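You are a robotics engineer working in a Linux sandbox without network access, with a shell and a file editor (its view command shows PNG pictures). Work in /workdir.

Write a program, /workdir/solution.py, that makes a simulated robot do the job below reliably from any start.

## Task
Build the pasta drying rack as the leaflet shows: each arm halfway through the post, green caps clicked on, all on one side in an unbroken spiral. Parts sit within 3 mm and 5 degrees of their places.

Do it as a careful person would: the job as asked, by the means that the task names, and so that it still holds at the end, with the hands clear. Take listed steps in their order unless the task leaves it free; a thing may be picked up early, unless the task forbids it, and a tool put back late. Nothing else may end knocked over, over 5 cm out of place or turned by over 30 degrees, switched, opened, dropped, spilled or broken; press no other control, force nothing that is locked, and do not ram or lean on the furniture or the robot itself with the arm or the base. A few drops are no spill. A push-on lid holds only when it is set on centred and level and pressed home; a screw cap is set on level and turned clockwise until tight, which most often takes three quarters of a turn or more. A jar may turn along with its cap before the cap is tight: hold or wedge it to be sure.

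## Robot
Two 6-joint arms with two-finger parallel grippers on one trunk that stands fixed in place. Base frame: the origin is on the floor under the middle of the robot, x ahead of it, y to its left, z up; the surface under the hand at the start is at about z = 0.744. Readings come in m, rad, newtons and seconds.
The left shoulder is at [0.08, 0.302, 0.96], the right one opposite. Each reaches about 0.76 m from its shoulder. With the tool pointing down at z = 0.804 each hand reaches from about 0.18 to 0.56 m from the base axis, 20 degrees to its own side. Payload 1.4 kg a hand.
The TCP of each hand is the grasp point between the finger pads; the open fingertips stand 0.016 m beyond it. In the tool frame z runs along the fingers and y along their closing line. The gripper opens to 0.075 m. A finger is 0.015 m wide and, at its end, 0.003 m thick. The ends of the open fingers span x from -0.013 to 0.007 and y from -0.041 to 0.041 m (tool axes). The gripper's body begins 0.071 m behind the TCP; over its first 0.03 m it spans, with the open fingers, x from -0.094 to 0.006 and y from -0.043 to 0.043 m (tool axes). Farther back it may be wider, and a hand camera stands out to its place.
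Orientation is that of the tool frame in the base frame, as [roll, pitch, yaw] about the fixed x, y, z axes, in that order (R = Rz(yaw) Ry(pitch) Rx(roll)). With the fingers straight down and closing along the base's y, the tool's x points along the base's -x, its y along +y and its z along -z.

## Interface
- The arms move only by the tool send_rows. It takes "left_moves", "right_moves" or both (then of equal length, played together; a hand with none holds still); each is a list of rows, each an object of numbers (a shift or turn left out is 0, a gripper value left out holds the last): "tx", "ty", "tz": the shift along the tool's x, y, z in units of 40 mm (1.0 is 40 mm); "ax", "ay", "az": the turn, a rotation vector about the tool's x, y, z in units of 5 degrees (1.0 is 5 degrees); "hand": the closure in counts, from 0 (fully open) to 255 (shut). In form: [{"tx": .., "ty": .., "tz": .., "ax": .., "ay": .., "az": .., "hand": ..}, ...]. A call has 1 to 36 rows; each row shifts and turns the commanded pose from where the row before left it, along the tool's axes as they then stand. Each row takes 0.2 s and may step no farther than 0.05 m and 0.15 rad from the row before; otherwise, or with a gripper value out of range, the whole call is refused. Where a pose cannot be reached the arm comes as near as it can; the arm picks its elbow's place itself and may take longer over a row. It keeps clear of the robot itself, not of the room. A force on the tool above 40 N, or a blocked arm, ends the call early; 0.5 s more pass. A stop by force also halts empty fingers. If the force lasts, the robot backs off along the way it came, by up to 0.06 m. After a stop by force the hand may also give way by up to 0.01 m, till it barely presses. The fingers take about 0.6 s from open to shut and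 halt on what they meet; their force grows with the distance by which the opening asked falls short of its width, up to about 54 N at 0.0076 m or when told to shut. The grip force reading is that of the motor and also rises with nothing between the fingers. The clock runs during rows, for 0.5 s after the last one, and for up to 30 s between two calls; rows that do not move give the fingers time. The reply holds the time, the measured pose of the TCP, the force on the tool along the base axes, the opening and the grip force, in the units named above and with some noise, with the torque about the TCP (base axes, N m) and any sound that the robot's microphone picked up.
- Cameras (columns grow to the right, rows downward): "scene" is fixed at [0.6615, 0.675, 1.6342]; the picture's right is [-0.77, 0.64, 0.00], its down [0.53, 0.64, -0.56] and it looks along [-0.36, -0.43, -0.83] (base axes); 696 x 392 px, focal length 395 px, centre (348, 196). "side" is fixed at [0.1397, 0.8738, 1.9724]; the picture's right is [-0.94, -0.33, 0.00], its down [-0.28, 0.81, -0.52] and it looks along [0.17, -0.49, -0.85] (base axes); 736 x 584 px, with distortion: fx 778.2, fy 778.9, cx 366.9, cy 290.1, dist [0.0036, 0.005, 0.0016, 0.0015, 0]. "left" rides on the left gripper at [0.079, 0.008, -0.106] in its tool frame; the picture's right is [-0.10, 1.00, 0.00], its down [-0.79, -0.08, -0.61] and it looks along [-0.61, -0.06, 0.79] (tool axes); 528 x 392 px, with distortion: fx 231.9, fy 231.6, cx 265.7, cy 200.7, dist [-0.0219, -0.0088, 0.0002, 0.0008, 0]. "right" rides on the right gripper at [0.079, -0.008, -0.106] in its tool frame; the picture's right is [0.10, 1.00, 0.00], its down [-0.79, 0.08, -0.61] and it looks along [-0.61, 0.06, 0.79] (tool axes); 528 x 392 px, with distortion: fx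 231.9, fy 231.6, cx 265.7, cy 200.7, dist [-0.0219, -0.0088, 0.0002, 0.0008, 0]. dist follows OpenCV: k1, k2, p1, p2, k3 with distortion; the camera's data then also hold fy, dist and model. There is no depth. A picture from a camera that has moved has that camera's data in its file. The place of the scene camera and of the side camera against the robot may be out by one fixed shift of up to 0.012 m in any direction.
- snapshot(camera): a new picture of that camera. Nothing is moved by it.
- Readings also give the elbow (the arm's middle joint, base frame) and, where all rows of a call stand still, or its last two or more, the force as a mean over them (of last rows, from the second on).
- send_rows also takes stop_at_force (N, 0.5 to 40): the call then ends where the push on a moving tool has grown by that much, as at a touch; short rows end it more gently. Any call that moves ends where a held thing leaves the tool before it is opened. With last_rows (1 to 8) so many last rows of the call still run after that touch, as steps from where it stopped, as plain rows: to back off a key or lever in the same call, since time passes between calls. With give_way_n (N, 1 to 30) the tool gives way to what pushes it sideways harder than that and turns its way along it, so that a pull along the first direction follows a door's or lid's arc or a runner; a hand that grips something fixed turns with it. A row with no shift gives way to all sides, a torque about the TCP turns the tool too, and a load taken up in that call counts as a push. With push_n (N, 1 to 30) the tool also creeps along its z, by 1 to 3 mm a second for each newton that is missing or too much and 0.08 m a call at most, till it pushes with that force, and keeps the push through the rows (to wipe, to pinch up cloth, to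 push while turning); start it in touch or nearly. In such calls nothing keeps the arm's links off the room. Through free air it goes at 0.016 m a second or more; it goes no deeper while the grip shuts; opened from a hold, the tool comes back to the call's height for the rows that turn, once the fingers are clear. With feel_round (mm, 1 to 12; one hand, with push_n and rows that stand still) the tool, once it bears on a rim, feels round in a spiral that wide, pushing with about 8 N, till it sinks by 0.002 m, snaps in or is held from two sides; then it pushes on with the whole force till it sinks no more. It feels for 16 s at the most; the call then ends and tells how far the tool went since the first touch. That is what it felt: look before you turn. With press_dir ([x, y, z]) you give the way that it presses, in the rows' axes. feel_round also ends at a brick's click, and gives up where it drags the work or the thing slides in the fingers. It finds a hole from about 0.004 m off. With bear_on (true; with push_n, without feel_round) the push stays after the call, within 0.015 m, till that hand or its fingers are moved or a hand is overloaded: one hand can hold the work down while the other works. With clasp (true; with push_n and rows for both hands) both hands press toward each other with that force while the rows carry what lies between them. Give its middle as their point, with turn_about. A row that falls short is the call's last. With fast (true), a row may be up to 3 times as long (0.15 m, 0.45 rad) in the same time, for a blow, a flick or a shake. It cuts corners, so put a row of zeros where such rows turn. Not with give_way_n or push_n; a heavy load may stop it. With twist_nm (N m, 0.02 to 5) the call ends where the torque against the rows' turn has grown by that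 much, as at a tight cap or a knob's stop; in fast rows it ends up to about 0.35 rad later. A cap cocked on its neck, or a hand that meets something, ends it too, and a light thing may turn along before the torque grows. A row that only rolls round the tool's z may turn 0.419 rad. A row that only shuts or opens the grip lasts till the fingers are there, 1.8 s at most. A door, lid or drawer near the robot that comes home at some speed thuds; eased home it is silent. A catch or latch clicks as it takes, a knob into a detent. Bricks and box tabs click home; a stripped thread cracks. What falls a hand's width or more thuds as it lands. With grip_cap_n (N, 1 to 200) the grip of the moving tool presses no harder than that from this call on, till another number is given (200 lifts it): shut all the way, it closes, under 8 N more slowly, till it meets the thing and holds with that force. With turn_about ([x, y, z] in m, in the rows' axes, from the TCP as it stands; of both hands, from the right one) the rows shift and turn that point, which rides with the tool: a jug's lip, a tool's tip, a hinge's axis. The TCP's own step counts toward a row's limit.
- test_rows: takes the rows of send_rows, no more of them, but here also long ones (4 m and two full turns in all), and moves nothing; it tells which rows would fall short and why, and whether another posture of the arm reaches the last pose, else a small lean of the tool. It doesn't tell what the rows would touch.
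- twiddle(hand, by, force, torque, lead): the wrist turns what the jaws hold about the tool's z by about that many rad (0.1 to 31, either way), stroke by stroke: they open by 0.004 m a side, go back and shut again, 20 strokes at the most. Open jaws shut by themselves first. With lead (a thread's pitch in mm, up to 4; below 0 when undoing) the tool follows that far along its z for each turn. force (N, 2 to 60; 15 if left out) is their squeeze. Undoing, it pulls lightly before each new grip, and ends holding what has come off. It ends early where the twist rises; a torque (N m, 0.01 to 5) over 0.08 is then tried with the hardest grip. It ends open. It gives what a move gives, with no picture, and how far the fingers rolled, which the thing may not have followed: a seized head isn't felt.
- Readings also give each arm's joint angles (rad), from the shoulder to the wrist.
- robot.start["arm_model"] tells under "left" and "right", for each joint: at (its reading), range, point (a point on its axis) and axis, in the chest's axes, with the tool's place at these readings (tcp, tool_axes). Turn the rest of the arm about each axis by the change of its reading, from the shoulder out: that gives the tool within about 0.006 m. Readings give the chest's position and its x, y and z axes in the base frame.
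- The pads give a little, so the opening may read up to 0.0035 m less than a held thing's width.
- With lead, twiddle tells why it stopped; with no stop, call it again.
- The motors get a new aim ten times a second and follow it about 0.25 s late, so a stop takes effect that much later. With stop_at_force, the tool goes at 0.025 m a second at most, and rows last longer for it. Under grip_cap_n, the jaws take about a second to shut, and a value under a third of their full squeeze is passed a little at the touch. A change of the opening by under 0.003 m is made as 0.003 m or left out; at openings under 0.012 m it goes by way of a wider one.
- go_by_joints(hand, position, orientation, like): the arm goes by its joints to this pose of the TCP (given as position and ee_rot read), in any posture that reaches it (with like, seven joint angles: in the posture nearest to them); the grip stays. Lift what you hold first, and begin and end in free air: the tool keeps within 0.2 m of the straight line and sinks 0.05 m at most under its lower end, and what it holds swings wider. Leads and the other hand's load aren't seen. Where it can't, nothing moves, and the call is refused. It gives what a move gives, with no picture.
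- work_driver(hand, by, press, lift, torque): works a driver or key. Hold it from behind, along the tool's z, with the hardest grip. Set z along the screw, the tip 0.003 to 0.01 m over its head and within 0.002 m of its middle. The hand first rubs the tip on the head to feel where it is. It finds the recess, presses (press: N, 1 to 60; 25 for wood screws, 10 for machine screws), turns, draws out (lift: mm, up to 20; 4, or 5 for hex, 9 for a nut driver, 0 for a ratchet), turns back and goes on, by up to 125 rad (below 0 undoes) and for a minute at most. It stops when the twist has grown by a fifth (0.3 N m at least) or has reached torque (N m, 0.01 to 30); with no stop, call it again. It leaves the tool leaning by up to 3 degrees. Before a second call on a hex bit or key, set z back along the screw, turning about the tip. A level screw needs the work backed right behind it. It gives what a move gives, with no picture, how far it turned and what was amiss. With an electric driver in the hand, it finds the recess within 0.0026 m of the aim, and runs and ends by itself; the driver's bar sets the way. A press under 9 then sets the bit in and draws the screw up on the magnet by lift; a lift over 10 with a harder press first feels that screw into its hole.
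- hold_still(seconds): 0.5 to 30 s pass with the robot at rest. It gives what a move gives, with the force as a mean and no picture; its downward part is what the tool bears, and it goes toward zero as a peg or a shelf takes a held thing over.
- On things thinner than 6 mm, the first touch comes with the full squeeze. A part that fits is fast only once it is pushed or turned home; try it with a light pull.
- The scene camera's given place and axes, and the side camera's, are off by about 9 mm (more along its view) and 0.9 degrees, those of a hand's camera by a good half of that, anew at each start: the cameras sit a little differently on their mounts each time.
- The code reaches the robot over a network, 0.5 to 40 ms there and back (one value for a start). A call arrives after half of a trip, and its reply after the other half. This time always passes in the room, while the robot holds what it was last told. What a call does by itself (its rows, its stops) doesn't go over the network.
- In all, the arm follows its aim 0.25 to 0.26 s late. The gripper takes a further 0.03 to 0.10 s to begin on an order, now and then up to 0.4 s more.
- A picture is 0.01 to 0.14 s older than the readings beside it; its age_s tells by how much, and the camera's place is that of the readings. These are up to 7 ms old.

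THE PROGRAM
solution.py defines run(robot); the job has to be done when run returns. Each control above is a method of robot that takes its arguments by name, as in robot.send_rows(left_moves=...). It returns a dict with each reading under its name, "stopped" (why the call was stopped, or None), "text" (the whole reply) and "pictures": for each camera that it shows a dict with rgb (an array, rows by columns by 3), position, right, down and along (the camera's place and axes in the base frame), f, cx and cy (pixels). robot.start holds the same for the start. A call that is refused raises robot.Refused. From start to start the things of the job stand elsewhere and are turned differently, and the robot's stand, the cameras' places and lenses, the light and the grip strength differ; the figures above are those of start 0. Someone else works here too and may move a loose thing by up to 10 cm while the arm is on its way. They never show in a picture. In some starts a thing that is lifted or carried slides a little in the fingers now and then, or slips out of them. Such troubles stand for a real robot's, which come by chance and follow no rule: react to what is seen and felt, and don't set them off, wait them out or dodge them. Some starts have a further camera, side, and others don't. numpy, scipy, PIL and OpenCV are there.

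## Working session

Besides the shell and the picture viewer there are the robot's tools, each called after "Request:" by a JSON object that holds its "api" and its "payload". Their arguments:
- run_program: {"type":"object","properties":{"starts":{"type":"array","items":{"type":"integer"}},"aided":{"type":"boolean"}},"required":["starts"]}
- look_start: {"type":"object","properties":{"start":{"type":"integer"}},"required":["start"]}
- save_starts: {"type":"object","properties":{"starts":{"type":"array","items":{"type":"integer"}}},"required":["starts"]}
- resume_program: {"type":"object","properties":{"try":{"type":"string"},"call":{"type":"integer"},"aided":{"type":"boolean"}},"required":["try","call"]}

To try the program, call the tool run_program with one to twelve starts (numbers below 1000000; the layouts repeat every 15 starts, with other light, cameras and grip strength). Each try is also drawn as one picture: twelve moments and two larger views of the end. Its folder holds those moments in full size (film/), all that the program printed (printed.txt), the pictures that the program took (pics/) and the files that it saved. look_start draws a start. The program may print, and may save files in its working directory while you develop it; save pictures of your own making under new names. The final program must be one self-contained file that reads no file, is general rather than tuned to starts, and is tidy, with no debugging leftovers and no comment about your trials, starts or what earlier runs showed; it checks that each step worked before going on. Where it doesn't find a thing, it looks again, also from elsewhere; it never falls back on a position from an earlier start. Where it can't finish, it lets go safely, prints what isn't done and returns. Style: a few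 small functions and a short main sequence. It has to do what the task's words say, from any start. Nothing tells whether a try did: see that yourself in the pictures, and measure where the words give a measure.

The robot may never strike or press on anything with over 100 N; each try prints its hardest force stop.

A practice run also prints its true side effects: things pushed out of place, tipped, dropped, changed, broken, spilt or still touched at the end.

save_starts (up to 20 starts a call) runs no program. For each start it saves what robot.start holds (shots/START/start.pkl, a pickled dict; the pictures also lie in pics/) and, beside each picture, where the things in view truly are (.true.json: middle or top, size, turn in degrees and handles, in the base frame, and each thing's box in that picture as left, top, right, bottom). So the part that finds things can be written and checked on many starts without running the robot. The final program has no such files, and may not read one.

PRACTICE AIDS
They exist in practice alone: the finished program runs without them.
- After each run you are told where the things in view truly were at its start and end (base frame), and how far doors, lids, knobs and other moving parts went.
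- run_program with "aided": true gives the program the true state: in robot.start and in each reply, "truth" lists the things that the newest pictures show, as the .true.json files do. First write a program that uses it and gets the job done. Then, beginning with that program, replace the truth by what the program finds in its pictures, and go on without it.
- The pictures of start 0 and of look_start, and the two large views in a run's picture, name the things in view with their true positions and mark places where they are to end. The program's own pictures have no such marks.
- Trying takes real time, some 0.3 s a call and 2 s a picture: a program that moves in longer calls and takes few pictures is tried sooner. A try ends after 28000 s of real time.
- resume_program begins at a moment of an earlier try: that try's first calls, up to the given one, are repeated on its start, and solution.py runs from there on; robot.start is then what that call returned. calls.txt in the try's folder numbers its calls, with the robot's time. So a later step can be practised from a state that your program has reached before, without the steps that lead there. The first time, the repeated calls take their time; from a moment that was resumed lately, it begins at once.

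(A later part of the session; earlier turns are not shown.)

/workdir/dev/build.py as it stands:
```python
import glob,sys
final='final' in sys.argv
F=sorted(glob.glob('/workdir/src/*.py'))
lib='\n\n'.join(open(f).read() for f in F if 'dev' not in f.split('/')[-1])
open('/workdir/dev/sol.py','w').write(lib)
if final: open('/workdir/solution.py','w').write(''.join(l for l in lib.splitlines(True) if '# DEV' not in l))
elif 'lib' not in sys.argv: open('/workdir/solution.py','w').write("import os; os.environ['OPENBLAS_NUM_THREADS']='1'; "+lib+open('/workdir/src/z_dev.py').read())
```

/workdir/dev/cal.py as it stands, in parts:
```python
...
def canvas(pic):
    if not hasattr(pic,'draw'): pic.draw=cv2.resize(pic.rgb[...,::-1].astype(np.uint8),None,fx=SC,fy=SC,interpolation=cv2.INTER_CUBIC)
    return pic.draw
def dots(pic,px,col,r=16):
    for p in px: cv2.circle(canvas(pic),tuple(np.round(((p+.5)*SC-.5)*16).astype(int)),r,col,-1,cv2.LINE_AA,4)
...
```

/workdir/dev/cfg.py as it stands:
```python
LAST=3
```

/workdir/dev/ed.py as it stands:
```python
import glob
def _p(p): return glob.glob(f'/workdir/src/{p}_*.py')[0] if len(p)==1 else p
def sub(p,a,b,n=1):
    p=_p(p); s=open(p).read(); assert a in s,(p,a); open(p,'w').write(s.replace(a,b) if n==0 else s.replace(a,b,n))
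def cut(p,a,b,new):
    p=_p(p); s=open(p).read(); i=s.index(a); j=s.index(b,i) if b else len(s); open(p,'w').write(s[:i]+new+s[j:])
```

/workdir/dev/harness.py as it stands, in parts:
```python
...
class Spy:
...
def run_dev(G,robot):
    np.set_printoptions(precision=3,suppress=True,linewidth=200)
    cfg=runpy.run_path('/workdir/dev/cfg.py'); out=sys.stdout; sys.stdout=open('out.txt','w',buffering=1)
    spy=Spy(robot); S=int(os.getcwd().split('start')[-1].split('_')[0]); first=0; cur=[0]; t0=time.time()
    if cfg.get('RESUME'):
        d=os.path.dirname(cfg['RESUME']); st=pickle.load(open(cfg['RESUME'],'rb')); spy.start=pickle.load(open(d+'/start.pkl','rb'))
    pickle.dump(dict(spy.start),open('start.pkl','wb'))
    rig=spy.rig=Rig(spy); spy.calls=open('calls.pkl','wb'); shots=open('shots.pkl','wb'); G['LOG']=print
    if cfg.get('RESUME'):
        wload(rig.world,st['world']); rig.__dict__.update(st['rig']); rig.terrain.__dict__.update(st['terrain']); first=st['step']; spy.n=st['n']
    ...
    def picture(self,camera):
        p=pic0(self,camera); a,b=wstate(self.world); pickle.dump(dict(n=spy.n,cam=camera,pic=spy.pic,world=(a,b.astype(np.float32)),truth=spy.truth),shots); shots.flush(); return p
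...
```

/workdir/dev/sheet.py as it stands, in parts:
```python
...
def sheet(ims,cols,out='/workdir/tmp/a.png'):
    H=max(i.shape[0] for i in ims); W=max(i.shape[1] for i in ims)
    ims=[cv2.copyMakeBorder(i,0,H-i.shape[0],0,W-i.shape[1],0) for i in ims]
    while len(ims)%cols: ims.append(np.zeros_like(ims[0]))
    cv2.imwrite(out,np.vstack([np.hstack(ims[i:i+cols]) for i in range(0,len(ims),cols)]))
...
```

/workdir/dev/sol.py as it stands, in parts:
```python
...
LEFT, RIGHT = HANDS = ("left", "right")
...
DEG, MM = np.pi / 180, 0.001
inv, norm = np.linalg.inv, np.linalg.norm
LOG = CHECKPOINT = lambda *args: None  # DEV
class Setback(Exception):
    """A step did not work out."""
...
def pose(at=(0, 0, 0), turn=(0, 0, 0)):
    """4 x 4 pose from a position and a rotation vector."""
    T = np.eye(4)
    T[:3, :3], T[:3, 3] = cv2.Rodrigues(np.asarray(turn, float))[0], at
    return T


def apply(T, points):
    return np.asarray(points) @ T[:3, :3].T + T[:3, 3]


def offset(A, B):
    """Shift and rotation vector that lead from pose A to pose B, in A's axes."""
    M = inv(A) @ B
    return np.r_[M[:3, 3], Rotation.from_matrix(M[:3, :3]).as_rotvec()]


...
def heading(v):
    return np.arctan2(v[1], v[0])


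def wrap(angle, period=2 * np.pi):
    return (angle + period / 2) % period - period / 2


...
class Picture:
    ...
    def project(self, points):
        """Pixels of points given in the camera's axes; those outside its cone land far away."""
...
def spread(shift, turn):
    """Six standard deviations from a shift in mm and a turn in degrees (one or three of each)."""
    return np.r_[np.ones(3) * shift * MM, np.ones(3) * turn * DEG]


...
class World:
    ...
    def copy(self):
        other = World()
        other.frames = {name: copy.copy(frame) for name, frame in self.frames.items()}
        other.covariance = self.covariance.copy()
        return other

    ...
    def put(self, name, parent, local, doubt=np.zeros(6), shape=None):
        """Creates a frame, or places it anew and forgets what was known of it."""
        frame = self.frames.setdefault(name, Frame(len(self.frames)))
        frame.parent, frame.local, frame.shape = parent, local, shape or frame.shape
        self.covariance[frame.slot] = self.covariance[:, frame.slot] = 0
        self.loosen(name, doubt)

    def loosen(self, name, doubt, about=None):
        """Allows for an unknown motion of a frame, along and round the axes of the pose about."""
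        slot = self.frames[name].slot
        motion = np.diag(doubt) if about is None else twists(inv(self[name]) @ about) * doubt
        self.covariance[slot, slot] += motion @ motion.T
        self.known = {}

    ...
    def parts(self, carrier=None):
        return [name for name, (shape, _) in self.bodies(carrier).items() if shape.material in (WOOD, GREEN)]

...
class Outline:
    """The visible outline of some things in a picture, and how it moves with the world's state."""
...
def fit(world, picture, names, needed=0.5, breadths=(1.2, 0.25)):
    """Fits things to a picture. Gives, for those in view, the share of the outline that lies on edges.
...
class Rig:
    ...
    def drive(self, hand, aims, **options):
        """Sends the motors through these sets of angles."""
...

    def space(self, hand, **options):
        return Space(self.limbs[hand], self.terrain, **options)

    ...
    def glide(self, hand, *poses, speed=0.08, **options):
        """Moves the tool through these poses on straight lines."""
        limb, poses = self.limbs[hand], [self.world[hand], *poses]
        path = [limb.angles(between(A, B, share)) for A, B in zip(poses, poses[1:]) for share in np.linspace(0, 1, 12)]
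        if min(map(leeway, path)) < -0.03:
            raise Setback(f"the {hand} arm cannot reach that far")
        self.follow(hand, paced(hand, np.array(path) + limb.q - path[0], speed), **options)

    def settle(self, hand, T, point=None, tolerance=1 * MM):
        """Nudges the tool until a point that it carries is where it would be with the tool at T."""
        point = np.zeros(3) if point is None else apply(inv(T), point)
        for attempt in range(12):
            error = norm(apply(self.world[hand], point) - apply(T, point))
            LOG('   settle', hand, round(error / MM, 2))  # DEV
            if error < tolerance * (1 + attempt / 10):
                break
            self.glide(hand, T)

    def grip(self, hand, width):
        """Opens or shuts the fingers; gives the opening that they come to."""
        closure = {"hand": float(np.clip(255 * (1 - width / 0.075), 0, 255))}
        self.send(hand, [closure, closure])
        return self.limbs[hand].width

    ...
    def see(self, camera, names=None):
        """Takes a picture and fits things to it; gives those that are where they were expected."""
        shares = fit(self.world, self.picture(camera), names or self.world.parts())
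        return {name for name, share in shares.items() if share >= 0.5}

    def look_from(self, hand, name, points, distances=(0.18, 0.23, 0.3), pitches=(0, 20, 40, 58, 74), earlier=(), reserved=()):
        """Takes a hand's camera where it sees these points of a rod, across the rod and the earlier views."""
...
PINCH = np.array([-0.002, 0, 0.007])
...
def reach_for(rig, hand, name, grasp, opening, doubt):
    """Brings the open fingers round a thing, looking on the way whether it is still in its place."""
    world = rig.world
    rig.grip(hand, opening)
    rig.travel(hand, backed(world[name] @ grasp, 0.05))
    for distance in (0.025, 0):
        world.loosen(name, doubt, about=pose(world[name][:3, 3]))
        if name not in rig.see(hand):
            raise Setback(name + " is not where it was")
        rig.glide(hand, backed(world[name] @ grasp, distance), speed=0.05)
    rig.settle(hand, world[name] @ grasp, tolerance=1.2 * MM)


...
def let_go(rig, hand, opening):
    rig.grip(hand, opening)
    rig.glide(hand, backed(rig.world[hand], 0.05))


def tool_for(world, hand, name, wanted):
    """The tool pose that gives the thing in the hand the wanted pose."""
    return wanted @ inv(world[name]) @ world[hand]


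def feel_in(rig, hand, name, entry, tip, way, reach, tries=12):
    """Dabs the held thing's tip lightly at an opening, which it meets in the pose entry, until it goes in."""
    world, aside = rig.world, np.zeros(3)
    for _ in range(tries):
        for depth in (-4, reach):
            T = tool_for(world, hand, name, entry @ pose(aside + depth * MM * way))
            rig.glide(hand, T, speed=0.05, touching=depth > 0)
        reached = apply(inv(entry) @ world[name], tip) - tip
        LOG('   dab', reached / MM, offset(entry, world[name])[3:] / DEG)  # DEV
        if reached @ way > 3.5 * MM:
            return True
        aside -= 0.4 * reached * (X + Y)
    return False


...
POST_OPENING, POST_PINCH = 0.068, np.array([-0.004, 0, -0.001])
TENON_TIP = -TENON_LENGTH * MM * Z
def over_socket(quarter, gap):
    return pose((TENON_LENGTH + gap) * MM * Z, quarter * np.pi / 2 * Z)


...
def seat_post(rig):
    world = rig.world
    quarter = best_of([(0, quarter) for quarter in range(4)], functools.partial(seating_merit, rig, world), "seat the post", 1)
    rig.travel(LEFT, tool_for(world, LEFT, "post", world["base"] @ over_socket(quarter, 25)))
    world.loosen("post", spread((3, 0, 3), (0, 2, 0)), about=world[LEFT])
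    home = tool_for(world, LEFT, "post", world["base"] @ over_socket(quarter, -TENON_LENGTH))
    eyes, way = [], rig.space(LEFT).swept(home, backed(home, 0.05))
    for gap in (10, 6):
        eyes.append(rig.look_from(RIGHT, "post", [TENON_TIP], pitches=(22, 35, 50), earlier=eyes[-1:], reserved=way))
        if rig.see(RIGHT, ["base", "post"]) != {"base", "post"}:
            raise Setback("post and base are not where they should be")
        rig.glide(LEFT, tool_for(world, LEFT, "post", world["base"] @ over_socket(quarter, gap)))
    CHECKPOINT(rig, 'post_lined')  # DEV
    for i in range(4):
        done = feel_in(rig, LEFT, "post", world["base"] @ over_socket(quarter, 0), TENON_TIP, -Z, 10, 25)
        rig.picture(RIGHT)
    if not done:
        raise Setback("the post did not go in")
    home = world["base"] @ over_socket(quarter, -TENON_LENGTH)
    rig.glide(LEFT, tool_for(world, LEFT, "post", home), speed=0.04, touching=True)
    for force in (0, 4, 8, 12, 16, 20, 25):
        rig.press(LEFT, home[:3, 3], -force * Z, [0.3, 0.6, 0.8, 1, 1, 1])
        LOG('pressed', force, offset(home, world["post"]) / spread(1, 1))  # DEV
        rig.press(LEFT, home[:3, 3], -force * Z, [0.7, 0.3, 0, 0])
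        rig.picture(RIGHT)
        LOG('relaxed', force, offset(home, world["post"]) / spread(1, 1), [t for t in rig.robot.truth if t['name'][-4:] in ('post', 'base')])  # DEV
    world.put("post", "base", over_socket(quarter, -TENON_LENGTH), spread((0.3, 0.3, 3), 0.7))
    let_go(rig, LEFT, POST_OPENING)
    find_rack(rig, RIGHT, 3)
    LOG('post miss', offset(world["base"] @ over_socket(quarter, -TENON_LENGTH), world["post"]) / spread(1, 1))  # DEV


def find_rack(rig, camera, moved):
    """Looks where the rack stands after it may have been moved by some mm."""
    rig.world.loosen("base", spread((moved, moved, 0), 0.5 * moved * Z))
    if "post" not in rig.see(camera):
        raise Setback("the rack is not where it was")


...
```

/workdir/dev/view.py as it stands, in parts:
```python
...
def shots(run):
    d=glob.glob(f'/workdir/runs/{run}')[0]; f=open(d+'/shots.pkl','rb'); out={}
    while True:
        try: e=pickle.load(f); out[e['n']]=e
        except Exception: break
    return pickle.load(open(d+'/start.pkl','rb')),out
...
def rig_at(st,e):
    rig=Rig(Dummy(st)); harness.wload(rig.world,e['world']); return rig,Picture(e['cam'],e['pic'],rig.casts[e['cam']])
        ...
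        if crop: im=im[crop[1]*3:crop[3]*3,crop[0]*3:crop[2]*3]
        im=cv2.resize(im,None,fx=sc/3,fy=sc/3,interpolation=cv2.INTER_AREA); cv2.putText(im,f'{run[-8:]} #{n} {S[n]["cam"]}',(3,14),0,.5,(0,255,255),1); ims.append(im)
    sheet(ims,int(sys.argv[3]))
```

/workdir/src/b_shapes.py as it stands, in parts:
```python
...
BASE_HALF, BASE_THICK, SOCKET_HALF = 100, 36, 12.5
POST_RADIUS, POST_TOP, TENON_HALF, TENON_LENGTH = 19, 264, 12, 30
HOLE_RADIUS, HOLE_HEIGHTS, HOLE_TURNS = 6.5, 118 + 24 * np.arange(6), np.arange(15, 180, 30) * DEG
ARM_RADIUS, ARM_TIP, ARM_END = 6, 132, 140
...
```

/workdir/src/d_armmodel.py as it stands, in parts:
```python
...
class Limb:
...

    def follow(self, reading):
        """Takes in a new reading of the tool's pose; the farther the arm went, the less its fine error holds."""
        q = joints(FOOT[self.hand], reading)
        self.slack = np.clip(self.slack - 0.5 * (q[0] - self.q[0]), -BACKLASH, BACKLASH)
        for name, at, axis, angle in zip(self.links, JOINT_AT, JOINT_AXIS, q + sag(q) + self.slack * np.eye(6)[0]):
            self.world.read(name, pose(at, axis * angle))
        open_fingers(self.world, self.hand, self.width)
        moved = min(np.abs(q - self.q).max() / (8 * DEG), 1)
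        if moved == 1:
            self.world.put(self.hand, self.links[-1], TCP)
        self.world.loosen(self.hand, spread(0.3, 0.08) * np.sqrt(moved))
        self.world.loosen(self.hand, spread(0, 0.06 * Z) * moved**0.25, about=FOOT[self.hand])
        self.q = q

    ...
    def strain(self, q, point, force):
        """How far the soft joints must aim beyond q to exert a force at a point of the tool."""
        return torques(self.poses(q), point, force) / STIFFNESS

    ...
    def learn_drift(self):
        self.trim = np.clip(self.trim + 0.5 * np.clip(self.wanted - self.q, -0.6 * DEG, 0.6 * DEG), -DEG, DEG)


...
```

```bash
cd /workdir && cat > dev/log.sh <<'EOF'
#!/bin/bash
# log.sh RUN FROMSTEP [all]
f=/workdir/runs/$1/out.txt
if [ "$3" = all ]; then sed -n "/STEP $2 /,\$p" $f | grep -v '^  File\|^    [a-z]\|\^\^' | cut -c1-230
else sed -n "/STEP $2 /,\$p" $f | grep -v '^  File\|^    [a-z]\|\^\^\|settle' | awk '!/^    #/ || /!!|STOP/' | cut -c1-230; fi
EOF
chmod +x dev/log.sh; dev/log.sh 014_start35 2 | cut -c1-130; grep relaxed runs/014_start35/out.txt | head -1;  dev/log.sh 014_start1 2 | head -24; dev/log.sh 014_start3 2 | head -18;  dev/log.sh 014_start3 2 | tail -24 | cut -c1-90; cd dev; python3 - <<'EOF'
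from view import *
for r in ('014_start1','014_start3','014_start35'): print(list(shots(r)[1])[10:])
EOF
```

```text
STEP 2 seat_post [] call 32 t 40 real 54
  best seat the post (40, 0)
   see#35 right b:99 p:60 | b[3,-1,0]y15t0 p[2,0,-2]y-165t1
   see#38 right b:95 p:65 | b[3,-1,0]y15t0 p[2,-2,-3]y-166t1
   dab [ 1.025 -2.124 -4.379] [-0.386 -0.206 -0.189]
   dab [ 0.763 -0.662 -4.657] [-0.058 -0.248 -0.248]
   dab [ 0.739 -0.578 -4.873] [-0.193 -0.216  0.142]
   dab [ 3.503 -1.679 -3.045] [-0.397 -0.814 -0.083]
   dab [ 0.619 -0.2   -4.354] [-0.177 -0.408  0.022]
pressed 0 [ 0.257 -0.413  2.262 -0.231 -0.151 -0.067]
relaxed 0 [ 0.257 -0.413  2.262 -0.231 -0.151 -0.067] [{'name': 'drying rack base', 'centre': [0.515, 0.052, 0.751], 'size': [0.2,
pressed 4 [-0.58   0.72  -0.732  0.222  0.096  0.014]
relaxed 4 [ 0.28   0.345  1.065  0.    -0.106  0.069] [{'name': 'drying rack base', 'centre': [0.515, 0.052, 0.751], 'size': [0.2,
pressed 8 [-1.259  1.406 -2.03   0.326  0.401  0.235]
relaxed 8 [-0.119  0.075  1.268 -0.049 -0.001 -0.117] [{'name': 'drying rack base', 'centre': [0.515, 0.052, 0.751], 'size': [0.2,
pressed 12 [-1.654  1.458 -3.324  0.324  0.524  0.162]
relaxed 12 [ 0.357 -0.76   1.348 -0.168 -0.012 -0.021] [{'name': 'drying rack base', 'centre': [0.515, 0.052, 0.751], 'size': [0.2
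pressed 16 [-3.101  2.989 -5.093  0.676  0.943  0.351]
relaxed 16 [0.33  0.09  1.458 0.045 0.07  0.018] [{'name': 'drying rack base', 'centre': [0.515, 0.052, 0.751], 'size': [0.2, 0.2,
pressed 20 [-4.886  3.893 -7.253  0.894  1.243  0.199]
relaxed 20 [ 0.38   0.176  0.969 -0.014 -0.077 -0.066] [{'name': 'drying rack base', 'centre': [0.515, 0.052, 0.751], 'size': [0.2
pressed 25 [-7.196  4.931 -9.805  1.257  1.63   0.194]
relaxed 25 [-0.063 -0.19   1.658 -0.156 -0.039  0.009] [{'name': 'drying rack base', 'centre': [0.515, 0.052, 0.751], 'size': [0.2
   see#78 right b:91 p:76 c0:75 c2:100 c3:100 c4:100 c5:73 | b[3,-1,0]y15t0 p[4,-1,1]y-165t0
post miss [ 0.046 -0.11   4.977  0.164  0.552 -0.289]
relaxed 0 [ 0.257 -0.413  2.262 -0.231 -0.151 -0.067] [{'name': 'drying rack base', 'centre': [0.515, 0.052, 0.751], 'size': [0.2, 0.2, 0.036], 'yaw': 15.0, 'tilt': 0, 'foot_top_z': [0.733, 0.769]}, {'name': 'drying rack post', 'centre': [0.516, 0.053, 0.892], 'size': [0.038, 0.038, 0.295], 'yaw': -165.0, 'tilt': 1, 'foot_top_z': [0.744, 1.04]}]
STEP 2 seat_post [] call 29 t 37 real 50
  best seat the post (40, 0)
   see#33 right b:73 p:80 | b[-1,-4,-2]y-155t0 p[-1,-4,0]y-156t0
   see#36 right b:94 p:79 | b[-1,-4,-1]y-155t0 p[-1,-6,0]y-156t1
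   dab [ 0.708 -6.453 -0.281] [-1.627 -0.16  -0.082]
   dab [ 2.152 -3.796  1.39 ] [-1.65  -0.729 -0.13 ]
   dab [ 3.349 -2.55   1.171] [-1.484 -0.763  0.151]
   dab [ 1.682 -1.207  1.106] [-1.404 -0.863 -0.14 ]
   dab [0.679 0.064 1.233] [-1.486 -0.752 -0.043]
   dab [ 1.165 -0.407  1.377] [-1.371 -0.886  0.066]
   dab [-0.726 -1.424  1.479] [-1.669 -0.757  0.052]
   dab [-0.859  0.517  1.415] [-1.375 -0.867 -0.23 ]
   dab [0.609 0.356 1.568] [-1.234 -0.878  0.032]
   dab [ 0.977 -0.519  1.271] [-1.399 -0.891  0.094]
   dab [ 0.288 -0.461  1.158] [-1.286 -0.767  0.014]
   dab [0.009 0.936 1.133] [-1.075 -0.754  0.16 ]
   dab [-1.565  1.075  1.827] [-1.109 -0.587  0.113]
   dab [-0.133 -0.432  1.277] [-1.214 -0.854 -0.274]
   dab [ 2.162 -1.312  1.658] [-1.46  -1.011  0.189]
   dab [-0.93  -0.136  1.492] [-1.572 -0.77   0.062]
   dab [0.011 0.759 1.178] [-1.179 -0.865 -0.073]
   dab [-0.083 -0.023  1.051] [-1.244 -0.769  0.044]
   dab [-0.335 -1.261  1.173] [-1.548 -0.768  0.014]
   dab [ 0.355 -0.234  1.357] [-1.359 -0.897  0.102]
STEP 2 seat_post [] call 29 t 40 real 54
  best seat the post (40, 0)
   see#32 right b:94 p:65 | b[1,-1,1]y-67t0 p[0,-2,1]y-157t1
   see#35 right b:99 p:79 | b[1,-1,0]y-67t0 p[1,-2,1]y-157t1
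   dab [ 2.323 -5.658  0.054] [-1.461 -0.891 -0.449]
   dab [ 2.305 -3.257  0.132] [-1.257 -0.979 -0.042]
   dab [ 2.761 -2.383  1.253] [-1.175 -1.05  -0.156]
   dab [ 1.621 -0.996  1.45 ] [-1.264 -0.983  0.067]
   dab [0.868 0.44  0.845] [-1.035 -0.958  0.018]
   dab [ 1.041 -0.991  0.928] [-1.306 -1.09   0.192]
   dab [-0.64  -0.366  1.244] [-1.318 -1.149 -0.2  ]
   dab [-0.478  1.539  0.747] [-0.813 -0.92  -0.233]
   dab [0.887 0.313 0.953] [-1.338 -1.171  0.128]
   dab [ 0.467 -0.558  0.646] [-1.201 -1.072 -0.145]
   dab [-0.205 -0.221  0.831] [-1.177 -0.925  0.012]
   dab [-0.562  1.09   0.824] [-0.985 -0.997  0.033]
   dab [-0.271 -0.103  0.92 ] [-1.007 -0.941 -0.047]
   dab [-0.244 -1.04   0.848] [-1.242 -1.091 -0.367]
   dab [-0.648 -1.616 -2.898] [-0.953 -0.613 -0.033]
   dab [-0.301  0.309 -3.389] [-0.574 -0.573  0.009]
   dab [-0.057 -0.352 -3.281] [-0.659 -0.494 -0.027]
   dab [-0.921  0.183 -3.276] [-0.844 -0.513  0.005]
   dab [ 0.168  0.054 -3.265] [-0.841 -0.656 -0.066]
   dab [ 0.417  0.471 -3.567] [-0.634 -0.621 -0.054]
   dab [ 2.17  -2.322 -4.071] [-0.565 -0.396 -0.074]
pressed 0 [  4.114 -13.221  24.992  -3.215  -1.423  -1.053]
relaxed 0 [  4.13  -13.28   24.99   -3.214  -1.423  -1.047] [{'name': 'drying rack base', 
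pressed 4 [  4.59  -12.818  23.74   -2.961  -1.46   -0.78 ]
relaxed 4 [  5.497 -14.217  24.719  -3.52   -1.807  -0.775] [{'name': 'drying rack base', 
pressed 8 [  3.043 -12.586  22.168  -3.175  -1.427  -0.951]
relaxed 8 [  5.183 -14.196  25.321  -3.516  -1.86   -0.874] [{'name': 'drying rack base', 
pressed 12 [  1.832 -11.961  19.495  -2.673  -1.271  -1.081]
relaxed 12 [  7.12  -13.014  24.741  -3.372  -2.081  -0.81 ] [{'name': 'drying rack base',
pressed 16 [ 1.997 -9.78  15.443 -2.203 -1.319 -0.785]
relaxed 16 [  7.417 -14.454  24.425  -3.352  -2.543  -0.859] [{'name': 'drying rack base',
pressed 20 [  0.463 -11.072  13.039  -1.645  -1.079  -0.757]
relaxed 20 [ 10.79  -12.318  23.681  -3.287  -2.366  -0.594] [{'name': 'drying rack base',
pressed 25 [-0.746 -8.846  4.797 -0.483 -2.226 -1.417]
relaxed 25 [  9.645 -13.052  22.296  -3.05   -2.474  -0.421] [{'name': 'drying rack base',
   see#211 right b:71 p:13 c0:100 c1:100 c2:82 c3:42 c4:92 c5:75 | b[1,-1,0]y-67t0 p[-79,9
Traceback (most recent call last):
<run_path>.Setback: the rack is not where it was
[24, 26, 33, 36, 88, 139, 190, 241]
[24, 26, 32, 35, 87, 138, 183, 186, 190, 193, 196, 199, 202, 205, 208, 211]
[24, 26, 35, 38, 42, 45, 48, 53, 57, 60, 63, 66, 69, 72, 75, 78]
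```

```bash
cd /workdir/dev && cat > zoom.py <<'EOF'
"""zoom.py RUNS "[n..];[n..]" cols name "point(mm)" halfwidth_px [pre|raw|fit]"""
from view import *
ims=[]; R=int(sys.argv[6]); mode=sys.argv[7] if len(sys.argv)>7 else 'raw'; K=max(2,round(200/R)); cal.SC=K
for run,idx in zip(sys.argv[1].split(','),sys.argv[2].split(';')):
    st,S=shots(run)
    for n in eval(idx):
        rig,p=rig_at(st,S[n]); w=rig.world; name=sys.argv[4]
        if name in HANDS: name=w.parts(name)[0]
        if mode=='pre': dots(p,Outline(w,p,w.parts()).pixels,(0,255,255))
        if mode=='fit': fit(w,p,w.parts(),0.)
        c=p.project(apply(inv(w[p.camera])@w[name],[np.array(eval(sys.argv[5]))*MM]))[0]
        im=cv2.getRectSubPix(canvas(p),(2*R*K,2*R*K),tuple((c+.5)*K)); im=np.uint8(np.clip(im*(230/np.percentile(im,97)),0,255))
        if w[p.camera][2,1]>0: im=im[::-1,::-1].copy()
        cv2.putText(im,f'{run[-8:]} #{n} {S[n]["cam"]}',(3,14),0,.5,(0,255,255),1); ims.append(im)
sheet(ims,int(sys.argv[3]))
EOF
python3 zoom.py 014_start35,014_start3,014_start1 "[35,38,42,75];[32,35,87,208];[33,36,88,241]" 4 post "(0,0,-18)" 40 pre
```

```text
(no output)
```

View /workdir/tmp/a.png

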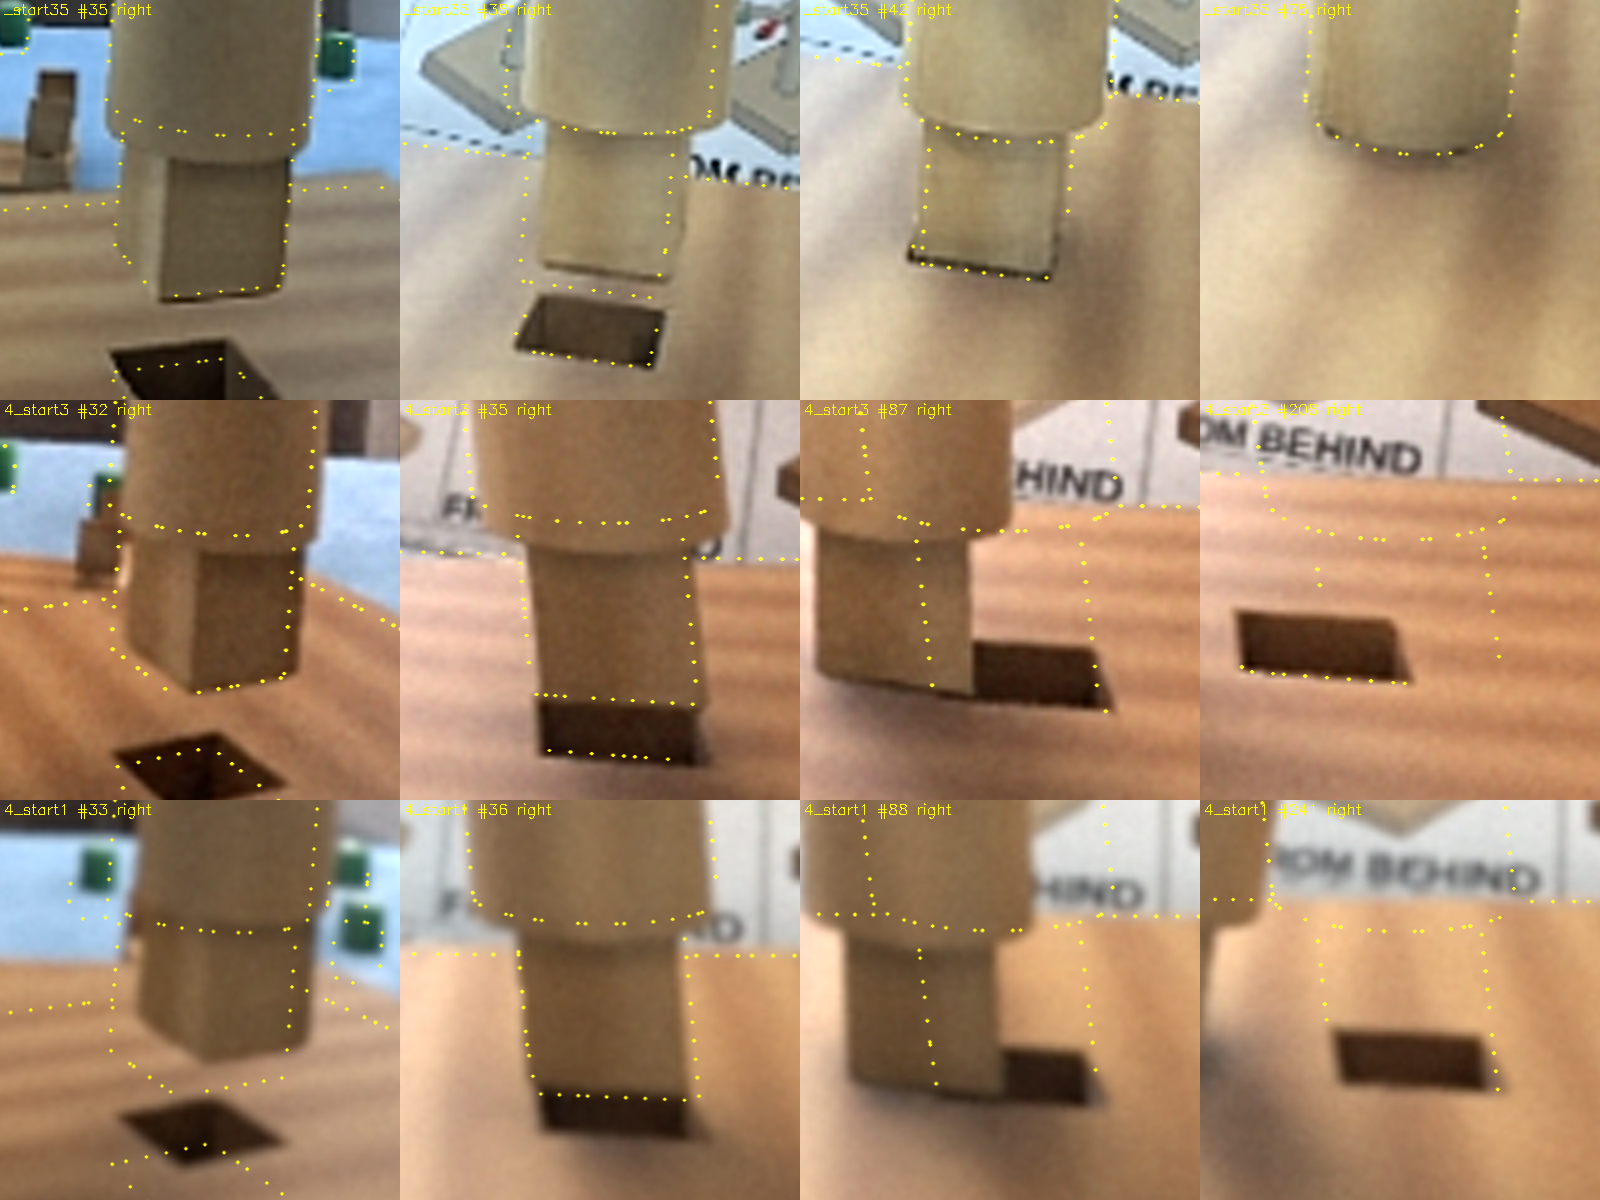

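```bash
cd /workdir/dev && grep 'relaxed 25' ../runs/014_start35/out.txt | cut -c60-500; python3 - <<'EOF'
from ed import *
sub('b','19, 264, 12, 30','19, 269, 12, 26'); sub('b','118 + 24','122 + 24')
EOF
python3 build.py lib; cat > t13.py <<'EOF'
from view import *
import collections
cal.VERB=False
acc=collections.defaultdict(list)
def trace(w,pic,names,o,miss,shares):
    for i,n in enumerate(names):
        m=o.owners==i; P=apply(inv(w[n]),o.points[m])/MM; N=o.out[m]@w[n][:3,:3]; d=miss[m]/o.scale[m]/MM; ok=abs(miss[m])<2.5
        g=collections.defaultdict(list)
        for p,v,x,k in zip(P,N,d,ok):
            if not k: continue
            if n=='post':
                r=norm(p[:2]); kk=np.argmin(abs(HOLE_HEIGHTS-p[2])); inhole=abs(v[:2]@p[:2])/r<.8 and 100<p[2]<255
                key=f'hole{kk} '+('top' if p[2]-HOLE_HEIGHTS[kk]>4 else 'bot' if p[2]-HOLE_HEIGHTS[kk]<-4 else 'ccw' if wrap(heading(p)-HOLE_TURNS[kk],np.pi)>0 else 'cw') if inhole else 'tip' if p[2]<-TENON_LENGTH+.3 else 'tenon' if p[2]<-.5 else 'shoulder' if p[2]<.3 else 'top' if p[2]>POST_TOP-2.1 else 'shaft'
            elif n=='base': key='socket' if norm(p[:2])<30 else 'base top' if p[2]>-.3 else 'base bottom' if p[2]<-35.7 else 'base corner'
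            else: continue
            g[key].append(x)
        for k,v in g.items():
            if len(v)>1: acc[k].append(np.median(v))
sol.TRACE=trace
for run,idx in dict(r014_start35=[24,26,35,38,42,45,48,53,57,75,78],r014_start3=[24,26,32,35],r014_start1=[24,26,33,36],r011_start32=[24,26,36,45,54],r011_start35=[24,26,33,42,51],r011_start3=[24,26,36]).items():
    st,S=shots(run[1:])
    for n in idx:
        rig,p=rig_at(st,S[n]); w=rig.world; w.frames['post'].local=w.frames['post'].local@pose(-4*MM*Z); w.loosen('post',spread(2,(.5,.5,2))); fit(w,p,['post','base'],0.)
for k in sorted(acc): print(k,len(acc[k]),np.round(np.median(acc[k]),2),np.round(np.std(acc[k]),2))
EOF
python3 t13.py
```

```text
ame': 'drying rack base', 'centre': [0.515, 0.052, 0.751], 'size': [0.2, 0.2, 0.036], 'yaw': 15.0, 'tilt': 0, 'foot_top_z': [0.733, 0.769]}, {'name': 'drying rack post', 'centre': [0.516, 0.052, 0.891], 'size': [0.038, 0.038, 0.295], 'yaw': -165.0, 'tilt': 0, 'foot_top_z': [0.743, 1.039]}]
base bottom 16 -0.33 0.21
base corner 32 0.08 0.31
base top 32 0.08 0.2
hole0 bot 16 0.29 0.48
hole0 ccw 15 0.17 0.22
hole0 cw 11 0.17 0.2
hole0 top 14 0.06 0.39
hole1 bot 23 0.1 0.47
hole1 ccw 12 0.26 0.07
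hole1 cw 1 -0.01 0.0
hole1 top 13 0.36 0.18
hole2 bot 12 0.21 0.09
hole2 ccw 12 0.24 0.06
hole2 cw 12 0.18 0.09
hole2 top 12 0.12 0.06
hole3 bot 12 0.49 0.15
hole3 ccw 10 0.09 0.09
hole3 cw 12 0.31 0.13
hole3 top 12 -0.13 0.15
hole4 bot 1 0.83 0.0
hole4 cw 9 0.42 0.15
hole4 top 1 -0.38 0.0
shaft 32 -0.05 0.21
shoulder 20 -0.07 0.39
socket 24 -0.03 0.32
tenon 17 0.09 0.12
tip 16 -0.06 0.5
top 11 -0.34 0.16
```

```bash
cd /workdir/dev && python3 - <<'EOF'
from ed import *
cut('g','    def follow(','    def space(','''    def follow(self, hand, path, push=None):
        """Drives along a path of joint angles; with push (a point of the tool and a force) it ends bearing on something."""
        limb = self.limbs[hand]
        aims = limb.aims(path)
        if push:
            shares = np.linspace(0, 1, int(np.ceil(norm(push[1]) / 3)) + 1)[1:]
            aims = np.vstack([aims, aims[-1] + np.outer(shares, limb.strain(path[-1], *push))])
        self.drive(hand, aims)
        if not push:
            limb.learn_drift()

''')
cut('g','    def settle(','    def grip(','''    def settle(self, hand, T, place, tolerance):
        """Nudges the tool toward T until it is off, at the given place and along its axes, by less than tolerance."""
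        for attempt in range(10):
            miss = offset(place, self.world[hand] @ inv(T) @ place)[:3] / MM
            LOG('   settle', hand, miss)  # DEV
            if norm(miss / tolerance) < 1 + attempt / 8:
                break
            self.glide(hand, T)

''')
sub('i','rig.settle(hand, world[name] @ grasp, tolerance=1.2 * MM)','rig.settle(hand, world[name] @ grasp, world[name] @ grasp, (2, 1, 1.5))')
cut('i','def feel_in',None,'''def slip(world, hand, name, amount):
    """Allows for the thing having slid and swung between the pads."""
    world.loosen(name, spread((1, 0.1, 1), (0.1, 0.7, 0.1)) * amount, about=world[hand] @ pose(PINCH))


def feel_in(rig, hand, camera, name, target, entry, tip, force, tries=12):
    """Dabs the held thing lightly at an opening until it goes in; there its frame tip meets the target's frame entry."""
    world = rig.world

    def tool(depth):
        return tool_for(world, hand, name, world[target] @ entry @ pose(depth * MM * Z) @ inv(tip))

    for _ in range(tries):
        rig.glide(hand, tool(-5))
        slip(world, hand, name, 0.5)
        world.loosen("base", spread((0.3, 0.3, 0), 0.15 * Z))
        if not rig.see(camera) >= {name, target}:
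            raise Setback(f"{name} and {target} are not where they should be")
        rig.settle(hand, tool(-3), world[target] @ entry, (0.8, 0.8, 2))
        before = offset(world[target] @ entry, world[name] @ tip)  # DEV
        rig.glide(hand, tool(3), push=((inv(world[hand]) @ world[name] @ tip)[:3, 3], force * (world[target] @ entry)[:3, 2]))
        reached = offset(world[target] @ entry, world[name] @ tip)
        LOG('   dab', before[:3] / MM, reached / spread(1, 1))  # DEV
        if reached[2] > 4 * MM:
            return True
    return False
''')
cut('j','    for gap in (10, 6):','def find_rack','''    for gap in (10, 6):
        eyes.append(rig.look_from(RIGHT, "post", [TENON_TIP], pitches=(22, 35, 50), earlier=eyes[-1:], reserved=way))
        if rig.see(RIGHT, ["base", "post"]) != {"base", "post"}:
            raise Setback("post and base are not where they should be")
        rig.glide(LEFT, tool_for(world, LEFT, "post", world["base"] @ over_socket(quarter, gap)))
    CHECKPOINT(rig, 'post_lined')  # DEV
    tip = pose(TENON_TIP, np.pi * X)
    for i in range(6):
        done = feel_in(rig, LEFT, RIGHT, "post", "base", over_socket(quarter, 0) @ tip, tip, 2, 8)
        rig.picture(RIGHT)
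        LOG('result', done, [t['foot_top_z'] for t in rig.robot.truth if t['name'][-4:] in ('post', 'base')])  # DEV
    if not done:
        raise Setback("the post did not go in")
    home = world["base"] @ over_socket(quarter, -TENON_LENGTH)
    for force in (0, 10, 0):
        rig.glide(LEFT, tool_for(world, LEFT, "post", home), speed=0.04, push=(POST_PINCH, -force * Z))
        LOG('pressed', force, offset(home, world["post"]) / spread(1, 1))  # DEV
    world.put("post", "base", over_socket(quarter, -TENON_LENGTH), spread((0.3, 0.3, 3), 0.7))
    let_go(rig, LEFT, POST_OPENING)
    find_rack(rig, RIGHT, 3)
    LOG('post miss', offset(world["base"] @ over_socket(quarter, -TENON_LENGTH), world["post"]) / spread(1, 1))  # DEV


''')
sub('/workdir/dev/harness.py','np.set_printoptions(precision=3','np.set_printoptions(precision=1')
EOF
python3 build.py
```

```text
(no output)
```

Request:
{"api": "run_program", "payload": {"starts": [1,3,7], "aided": true}}

```text
start 1: the program ran to its end; ended at 110 s after 118 calls; force stops 0; side effects: none; picture: runs/015_start1/film.png
truly, at the start (base frame, m): drying rack base middle [0.481, -0.048, 0.758], turned -155.0 degrees; drying rack post middle [0.406, 0.14, 0.773], turned -87.0 degrees; drying rack arm middle [0.535, -0.258, 0.76], turned -105.0 degrees; drying rack arm middle [0.524, -0.302, 0.76], turned -105.0 degrees; drying rack arm middle [0.513, -0.345, 0.76], turned -105.0 degrees; drying rack arm middle [0.501, -0.389, 0.76], turned -105.0 degrees; drying rack arm middle [0.49, -0.432, 0.76], turned -105.0 degrees; drying rack arm middle [0.479, -0.475, 0.76], turned -105.0 degrees; arm end cap middle [0.403, 0.265, 0.751], turned -6.0 degrees; arm end cap middle [0.552, 0.29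, 0.751], turned -41.0 degrees; arm end cap middle [0.624, 0.331, 0.751], turned -95.0 degrees; arm end cap middle [0.278, 0.054, 0.751], turned -65.0 degrees; arm end cap middle [0.486, 0.299, 0.751], turned 74.0 degrees; arm end cap middle [0.593, 0.21, 0.751], turned -97.0 degrees; post rest middle [0.415, 0.14, 0.756], turned -87.0 degrees; dowel rest middle [0.511, -0.368, 0.75], turned -105.0 degrees
truly, at the end (base frame, m): drying rack base middle [0.481, -0.048, 0.758], turned -155.0 degrees; drying rack post middle [0.481, -0.048, 0.896], turned -155.0 degrees; drying rack arm middle [0.535, -0.258, 0.76], turned -105.0 degrees; drying rack arm middle [0.524, -0.302, 0.76], turned -105.0 degrees; drying rack arm middle [0.513, -0.345, 0.76], turned -105.0 degrees; drying rack arm middle [0.501, -0.389, 0.76], turned -105.0 degrees; drying rack arm middle [0.49, -0.432, 0.76], turned -105.0 degrees; drying rack arm middle [0.479, -0.475, 0.76], turned -105.0 degrees; arm end cap middle [0.403, 0.265, 0.751], turned -6.0 degrees; arm end cap middle [0.552, 0.29, 0.751], turned -41.0 degrees; arm end cap middle [0.624, 0.331, 0.751], turned -95.0 degrees; arm end cap middle [0.278, 0.054, 0.751], turned -65.0 degrees; arm end cap middle [0.486, 0.299, 0.751], turned 74.0 degrees; arm end cap middle [0.593, 0.21, 0.751], turned -97.0 degrees; post rest middle [0.415, 0.139, 0.756], turned -87.0 degrees; dowel rest middle [0.511, -0.368, 0.75], turned -105.0 degrees
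END

start 3: the program ran to its end; ended at 97 s after 94 calls; force stops 0; side effects: none; picture: runs/015_start3/film.png
truly, at the start (base frame, m): drying rack base middle [0.483, 0.0, 0.755], turned -67.0 degrees; drying rack post middle [0.398, 0.228, 0.77], turned -104.0 degrees; drying rack arm middle [0.411, -0.216, 0.757], turned -94.0 degrees; drying rack arm middle [0.408, -0.26, 0.757], turned -94.0 degrees; drying rack arm middle [0.404, -0.304, 0.757], turned -94.0 degrees; drying rack arm middle [0.401, -0.35, 0.757], turned -94.0 degrees; drying rack arm middle [0.397, -0.394, 0.757], turned -94.0 degrees; drying rack arm middle [0.394, -0.439, 0.757], turned -94.0 degrees; arm end cap middle [0.496, 0.31, 0.748], turned -89.0 degrees; arm end cap middle [0.556, 0.324, 0.748], turned 138.0 degrees; arm end cap middle [0.304, 0.164, 0.748], turned 86.0 degrees; arm end cap middle [0.372, 0.407, 0.748], turned 28.0 degrees; arm end cap middle [0.443, 0.362, 0.748], turned -179.0 degrees; arm end cap middle [0.712, 0.296, 0.748], turned 152.0 degrees; dowel rest middle [0.406, -0.328, 0.747], turned -94.0 degrees; post rest middle [0.408, 0.225, 0.754], turned -104.0 degrees
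truly, at the end (base frame, m): drying rack base middle [0.483, 0.0, 0.755], turned -67.0 degrees; drying rack post middle [0.483, -0.001, 0.894], turned -157.0 degrees; drying rack arm middle [0.411, -0.216, 0.757], turned -94.0 degrees; drying rack arm middle [0.408, -0.26, 0.757], turned -94.0 degrees; drying rack arm middle [0.404, -0.304, 0.757], turned -94.0 degrees; drying rack arm middle [0.401, -0.35, 0.757], turned -94.0 degrees; drying rack arm middle [0.397, -0.394, 0.757], turned -94.0 degrees; drying rack arm middle [0.394, -0.439, 0.757], turned -94.0 degrees; arm end cap middle [0.496, 0.31, 0.748], turned -89.0 degrees; arm end cap middle [0.556, 0.324, 0.748], turned 138.0 degrees; arm end cap middle [0.304, 0.164, 0.748], turned 86.0 degrees; arm end cap middle [0.372, 0.407, 0.748], turned 28.0 degrees; arm end cap middle [0.443, 0.362, 0.748], turned -179.0 degrees; arm end cap middle [0.712, 0.296, 0.748], turned 152.0 degrees; post rest middle [0.408, 0.228, 0.754], turned -104.0 degrees; drying rack leaflet middle [0.756, 0.016, 0.87], turned -97.0 degrees
END

start 7: the program ran to its end; ended at 226 s after 293 calls; force stops 0; side effects: rack post is still touched; picture: runs/015_start7/film.png
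truly, at the start (base frame, m): drying rack base middle [0.601, -0.087, 0.763], turned 82.0 degrees; drying rack post middle [0.531, 0.155, 0.778], turned -88.0 degrees; drying rack arm middle [0.532, -0.264, 0.765], turned -88.0 degrees; drying rack arm middle [0.534, -0.309, 0.765], turned -88.0 degrees; drying rack arm middle [0.536, -0.353, 0.765], turned -88.0 degrees; drying rack arm middle [0.537, -0.399, 0.765], turned -88.0 degrees; drying rack arm middle [0.539, -0.443, 0.765], turned -88.0 degrees; drying rack arm middle [0.541, -0.488, 0.765], turned -88.0 degrees; arm end cap middle [0.611, 0.084, 0.756], turned -45.0 degrees; arm end cap middle [0.696, 0.256, 0.756], turned -148.0 degrees; arm end cap middle [0.613, 0.389, 0.756], turned 151.0 degrees; arm end cap middle [0.544, 0.243, 0.756], turned -66.0 degrees; arm end cap middle [0.426, 0.378, 0.756], turned 28.0 degrees; arm end cap middle [0.425, 0.26, 0.756], turned 36.0 degrees; brass grinder nut middle [0.493, -0.631, 0.754], turned -92.0 degrees; white burr ring middle [0.409, -0.722, 0.754], turned -92.0 degrees
truly, at the end (base frame, m): drying rack base middle [0.601, -0.087, 0.763], turned 82.0 degrees; drying rack post middle [0.6, -0.086, 0.927], turned -101.0 degrees; drying rack arm middle [0.532, -0.264, 0.765], turned -88.0 degrees; drying rack arm middle [0.534, -0.309, 0.765], turned -88.0 degrees; drying rack arm middle [0.536, -0.353, 0.765], turned -88.0 degrees; drying rack arm middle [0.537, -0.399, 0.765], turned -88.0 degrees; drying rack arm middle [0.539, -0.443, 0.765], turned -88.0 degrees; drying rack arm middle [0.541, -0.488, 0.765], turned -88.0 degrees; arm end cap middle [0.611, 0.084, 0.756], turned -45.0 degrees; arm end cap middle [0.696, 0.256, 0.756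], turned -148.0 degrees; arm end cap middle [0.613, 0.389, 0.756], turned 151.0 degrees; arm end cap middle [0.544, 0.243, 0.756], turned -66.0 degrees; arm end cap middle [0.426, 0.378, 0.756], turned 28.0 degrees; arm end cap middle [0.425, 0.26, 0.756], turned 36.0 degrees; dowel rest middle [0.541, -0.376, 0.755], turned -88.0 degrees; drying rack leaflet middle [0.832, -0.054, 0.878], turned -91.0 degrees
FAILED step 2 Setback('the post did not go in')
```

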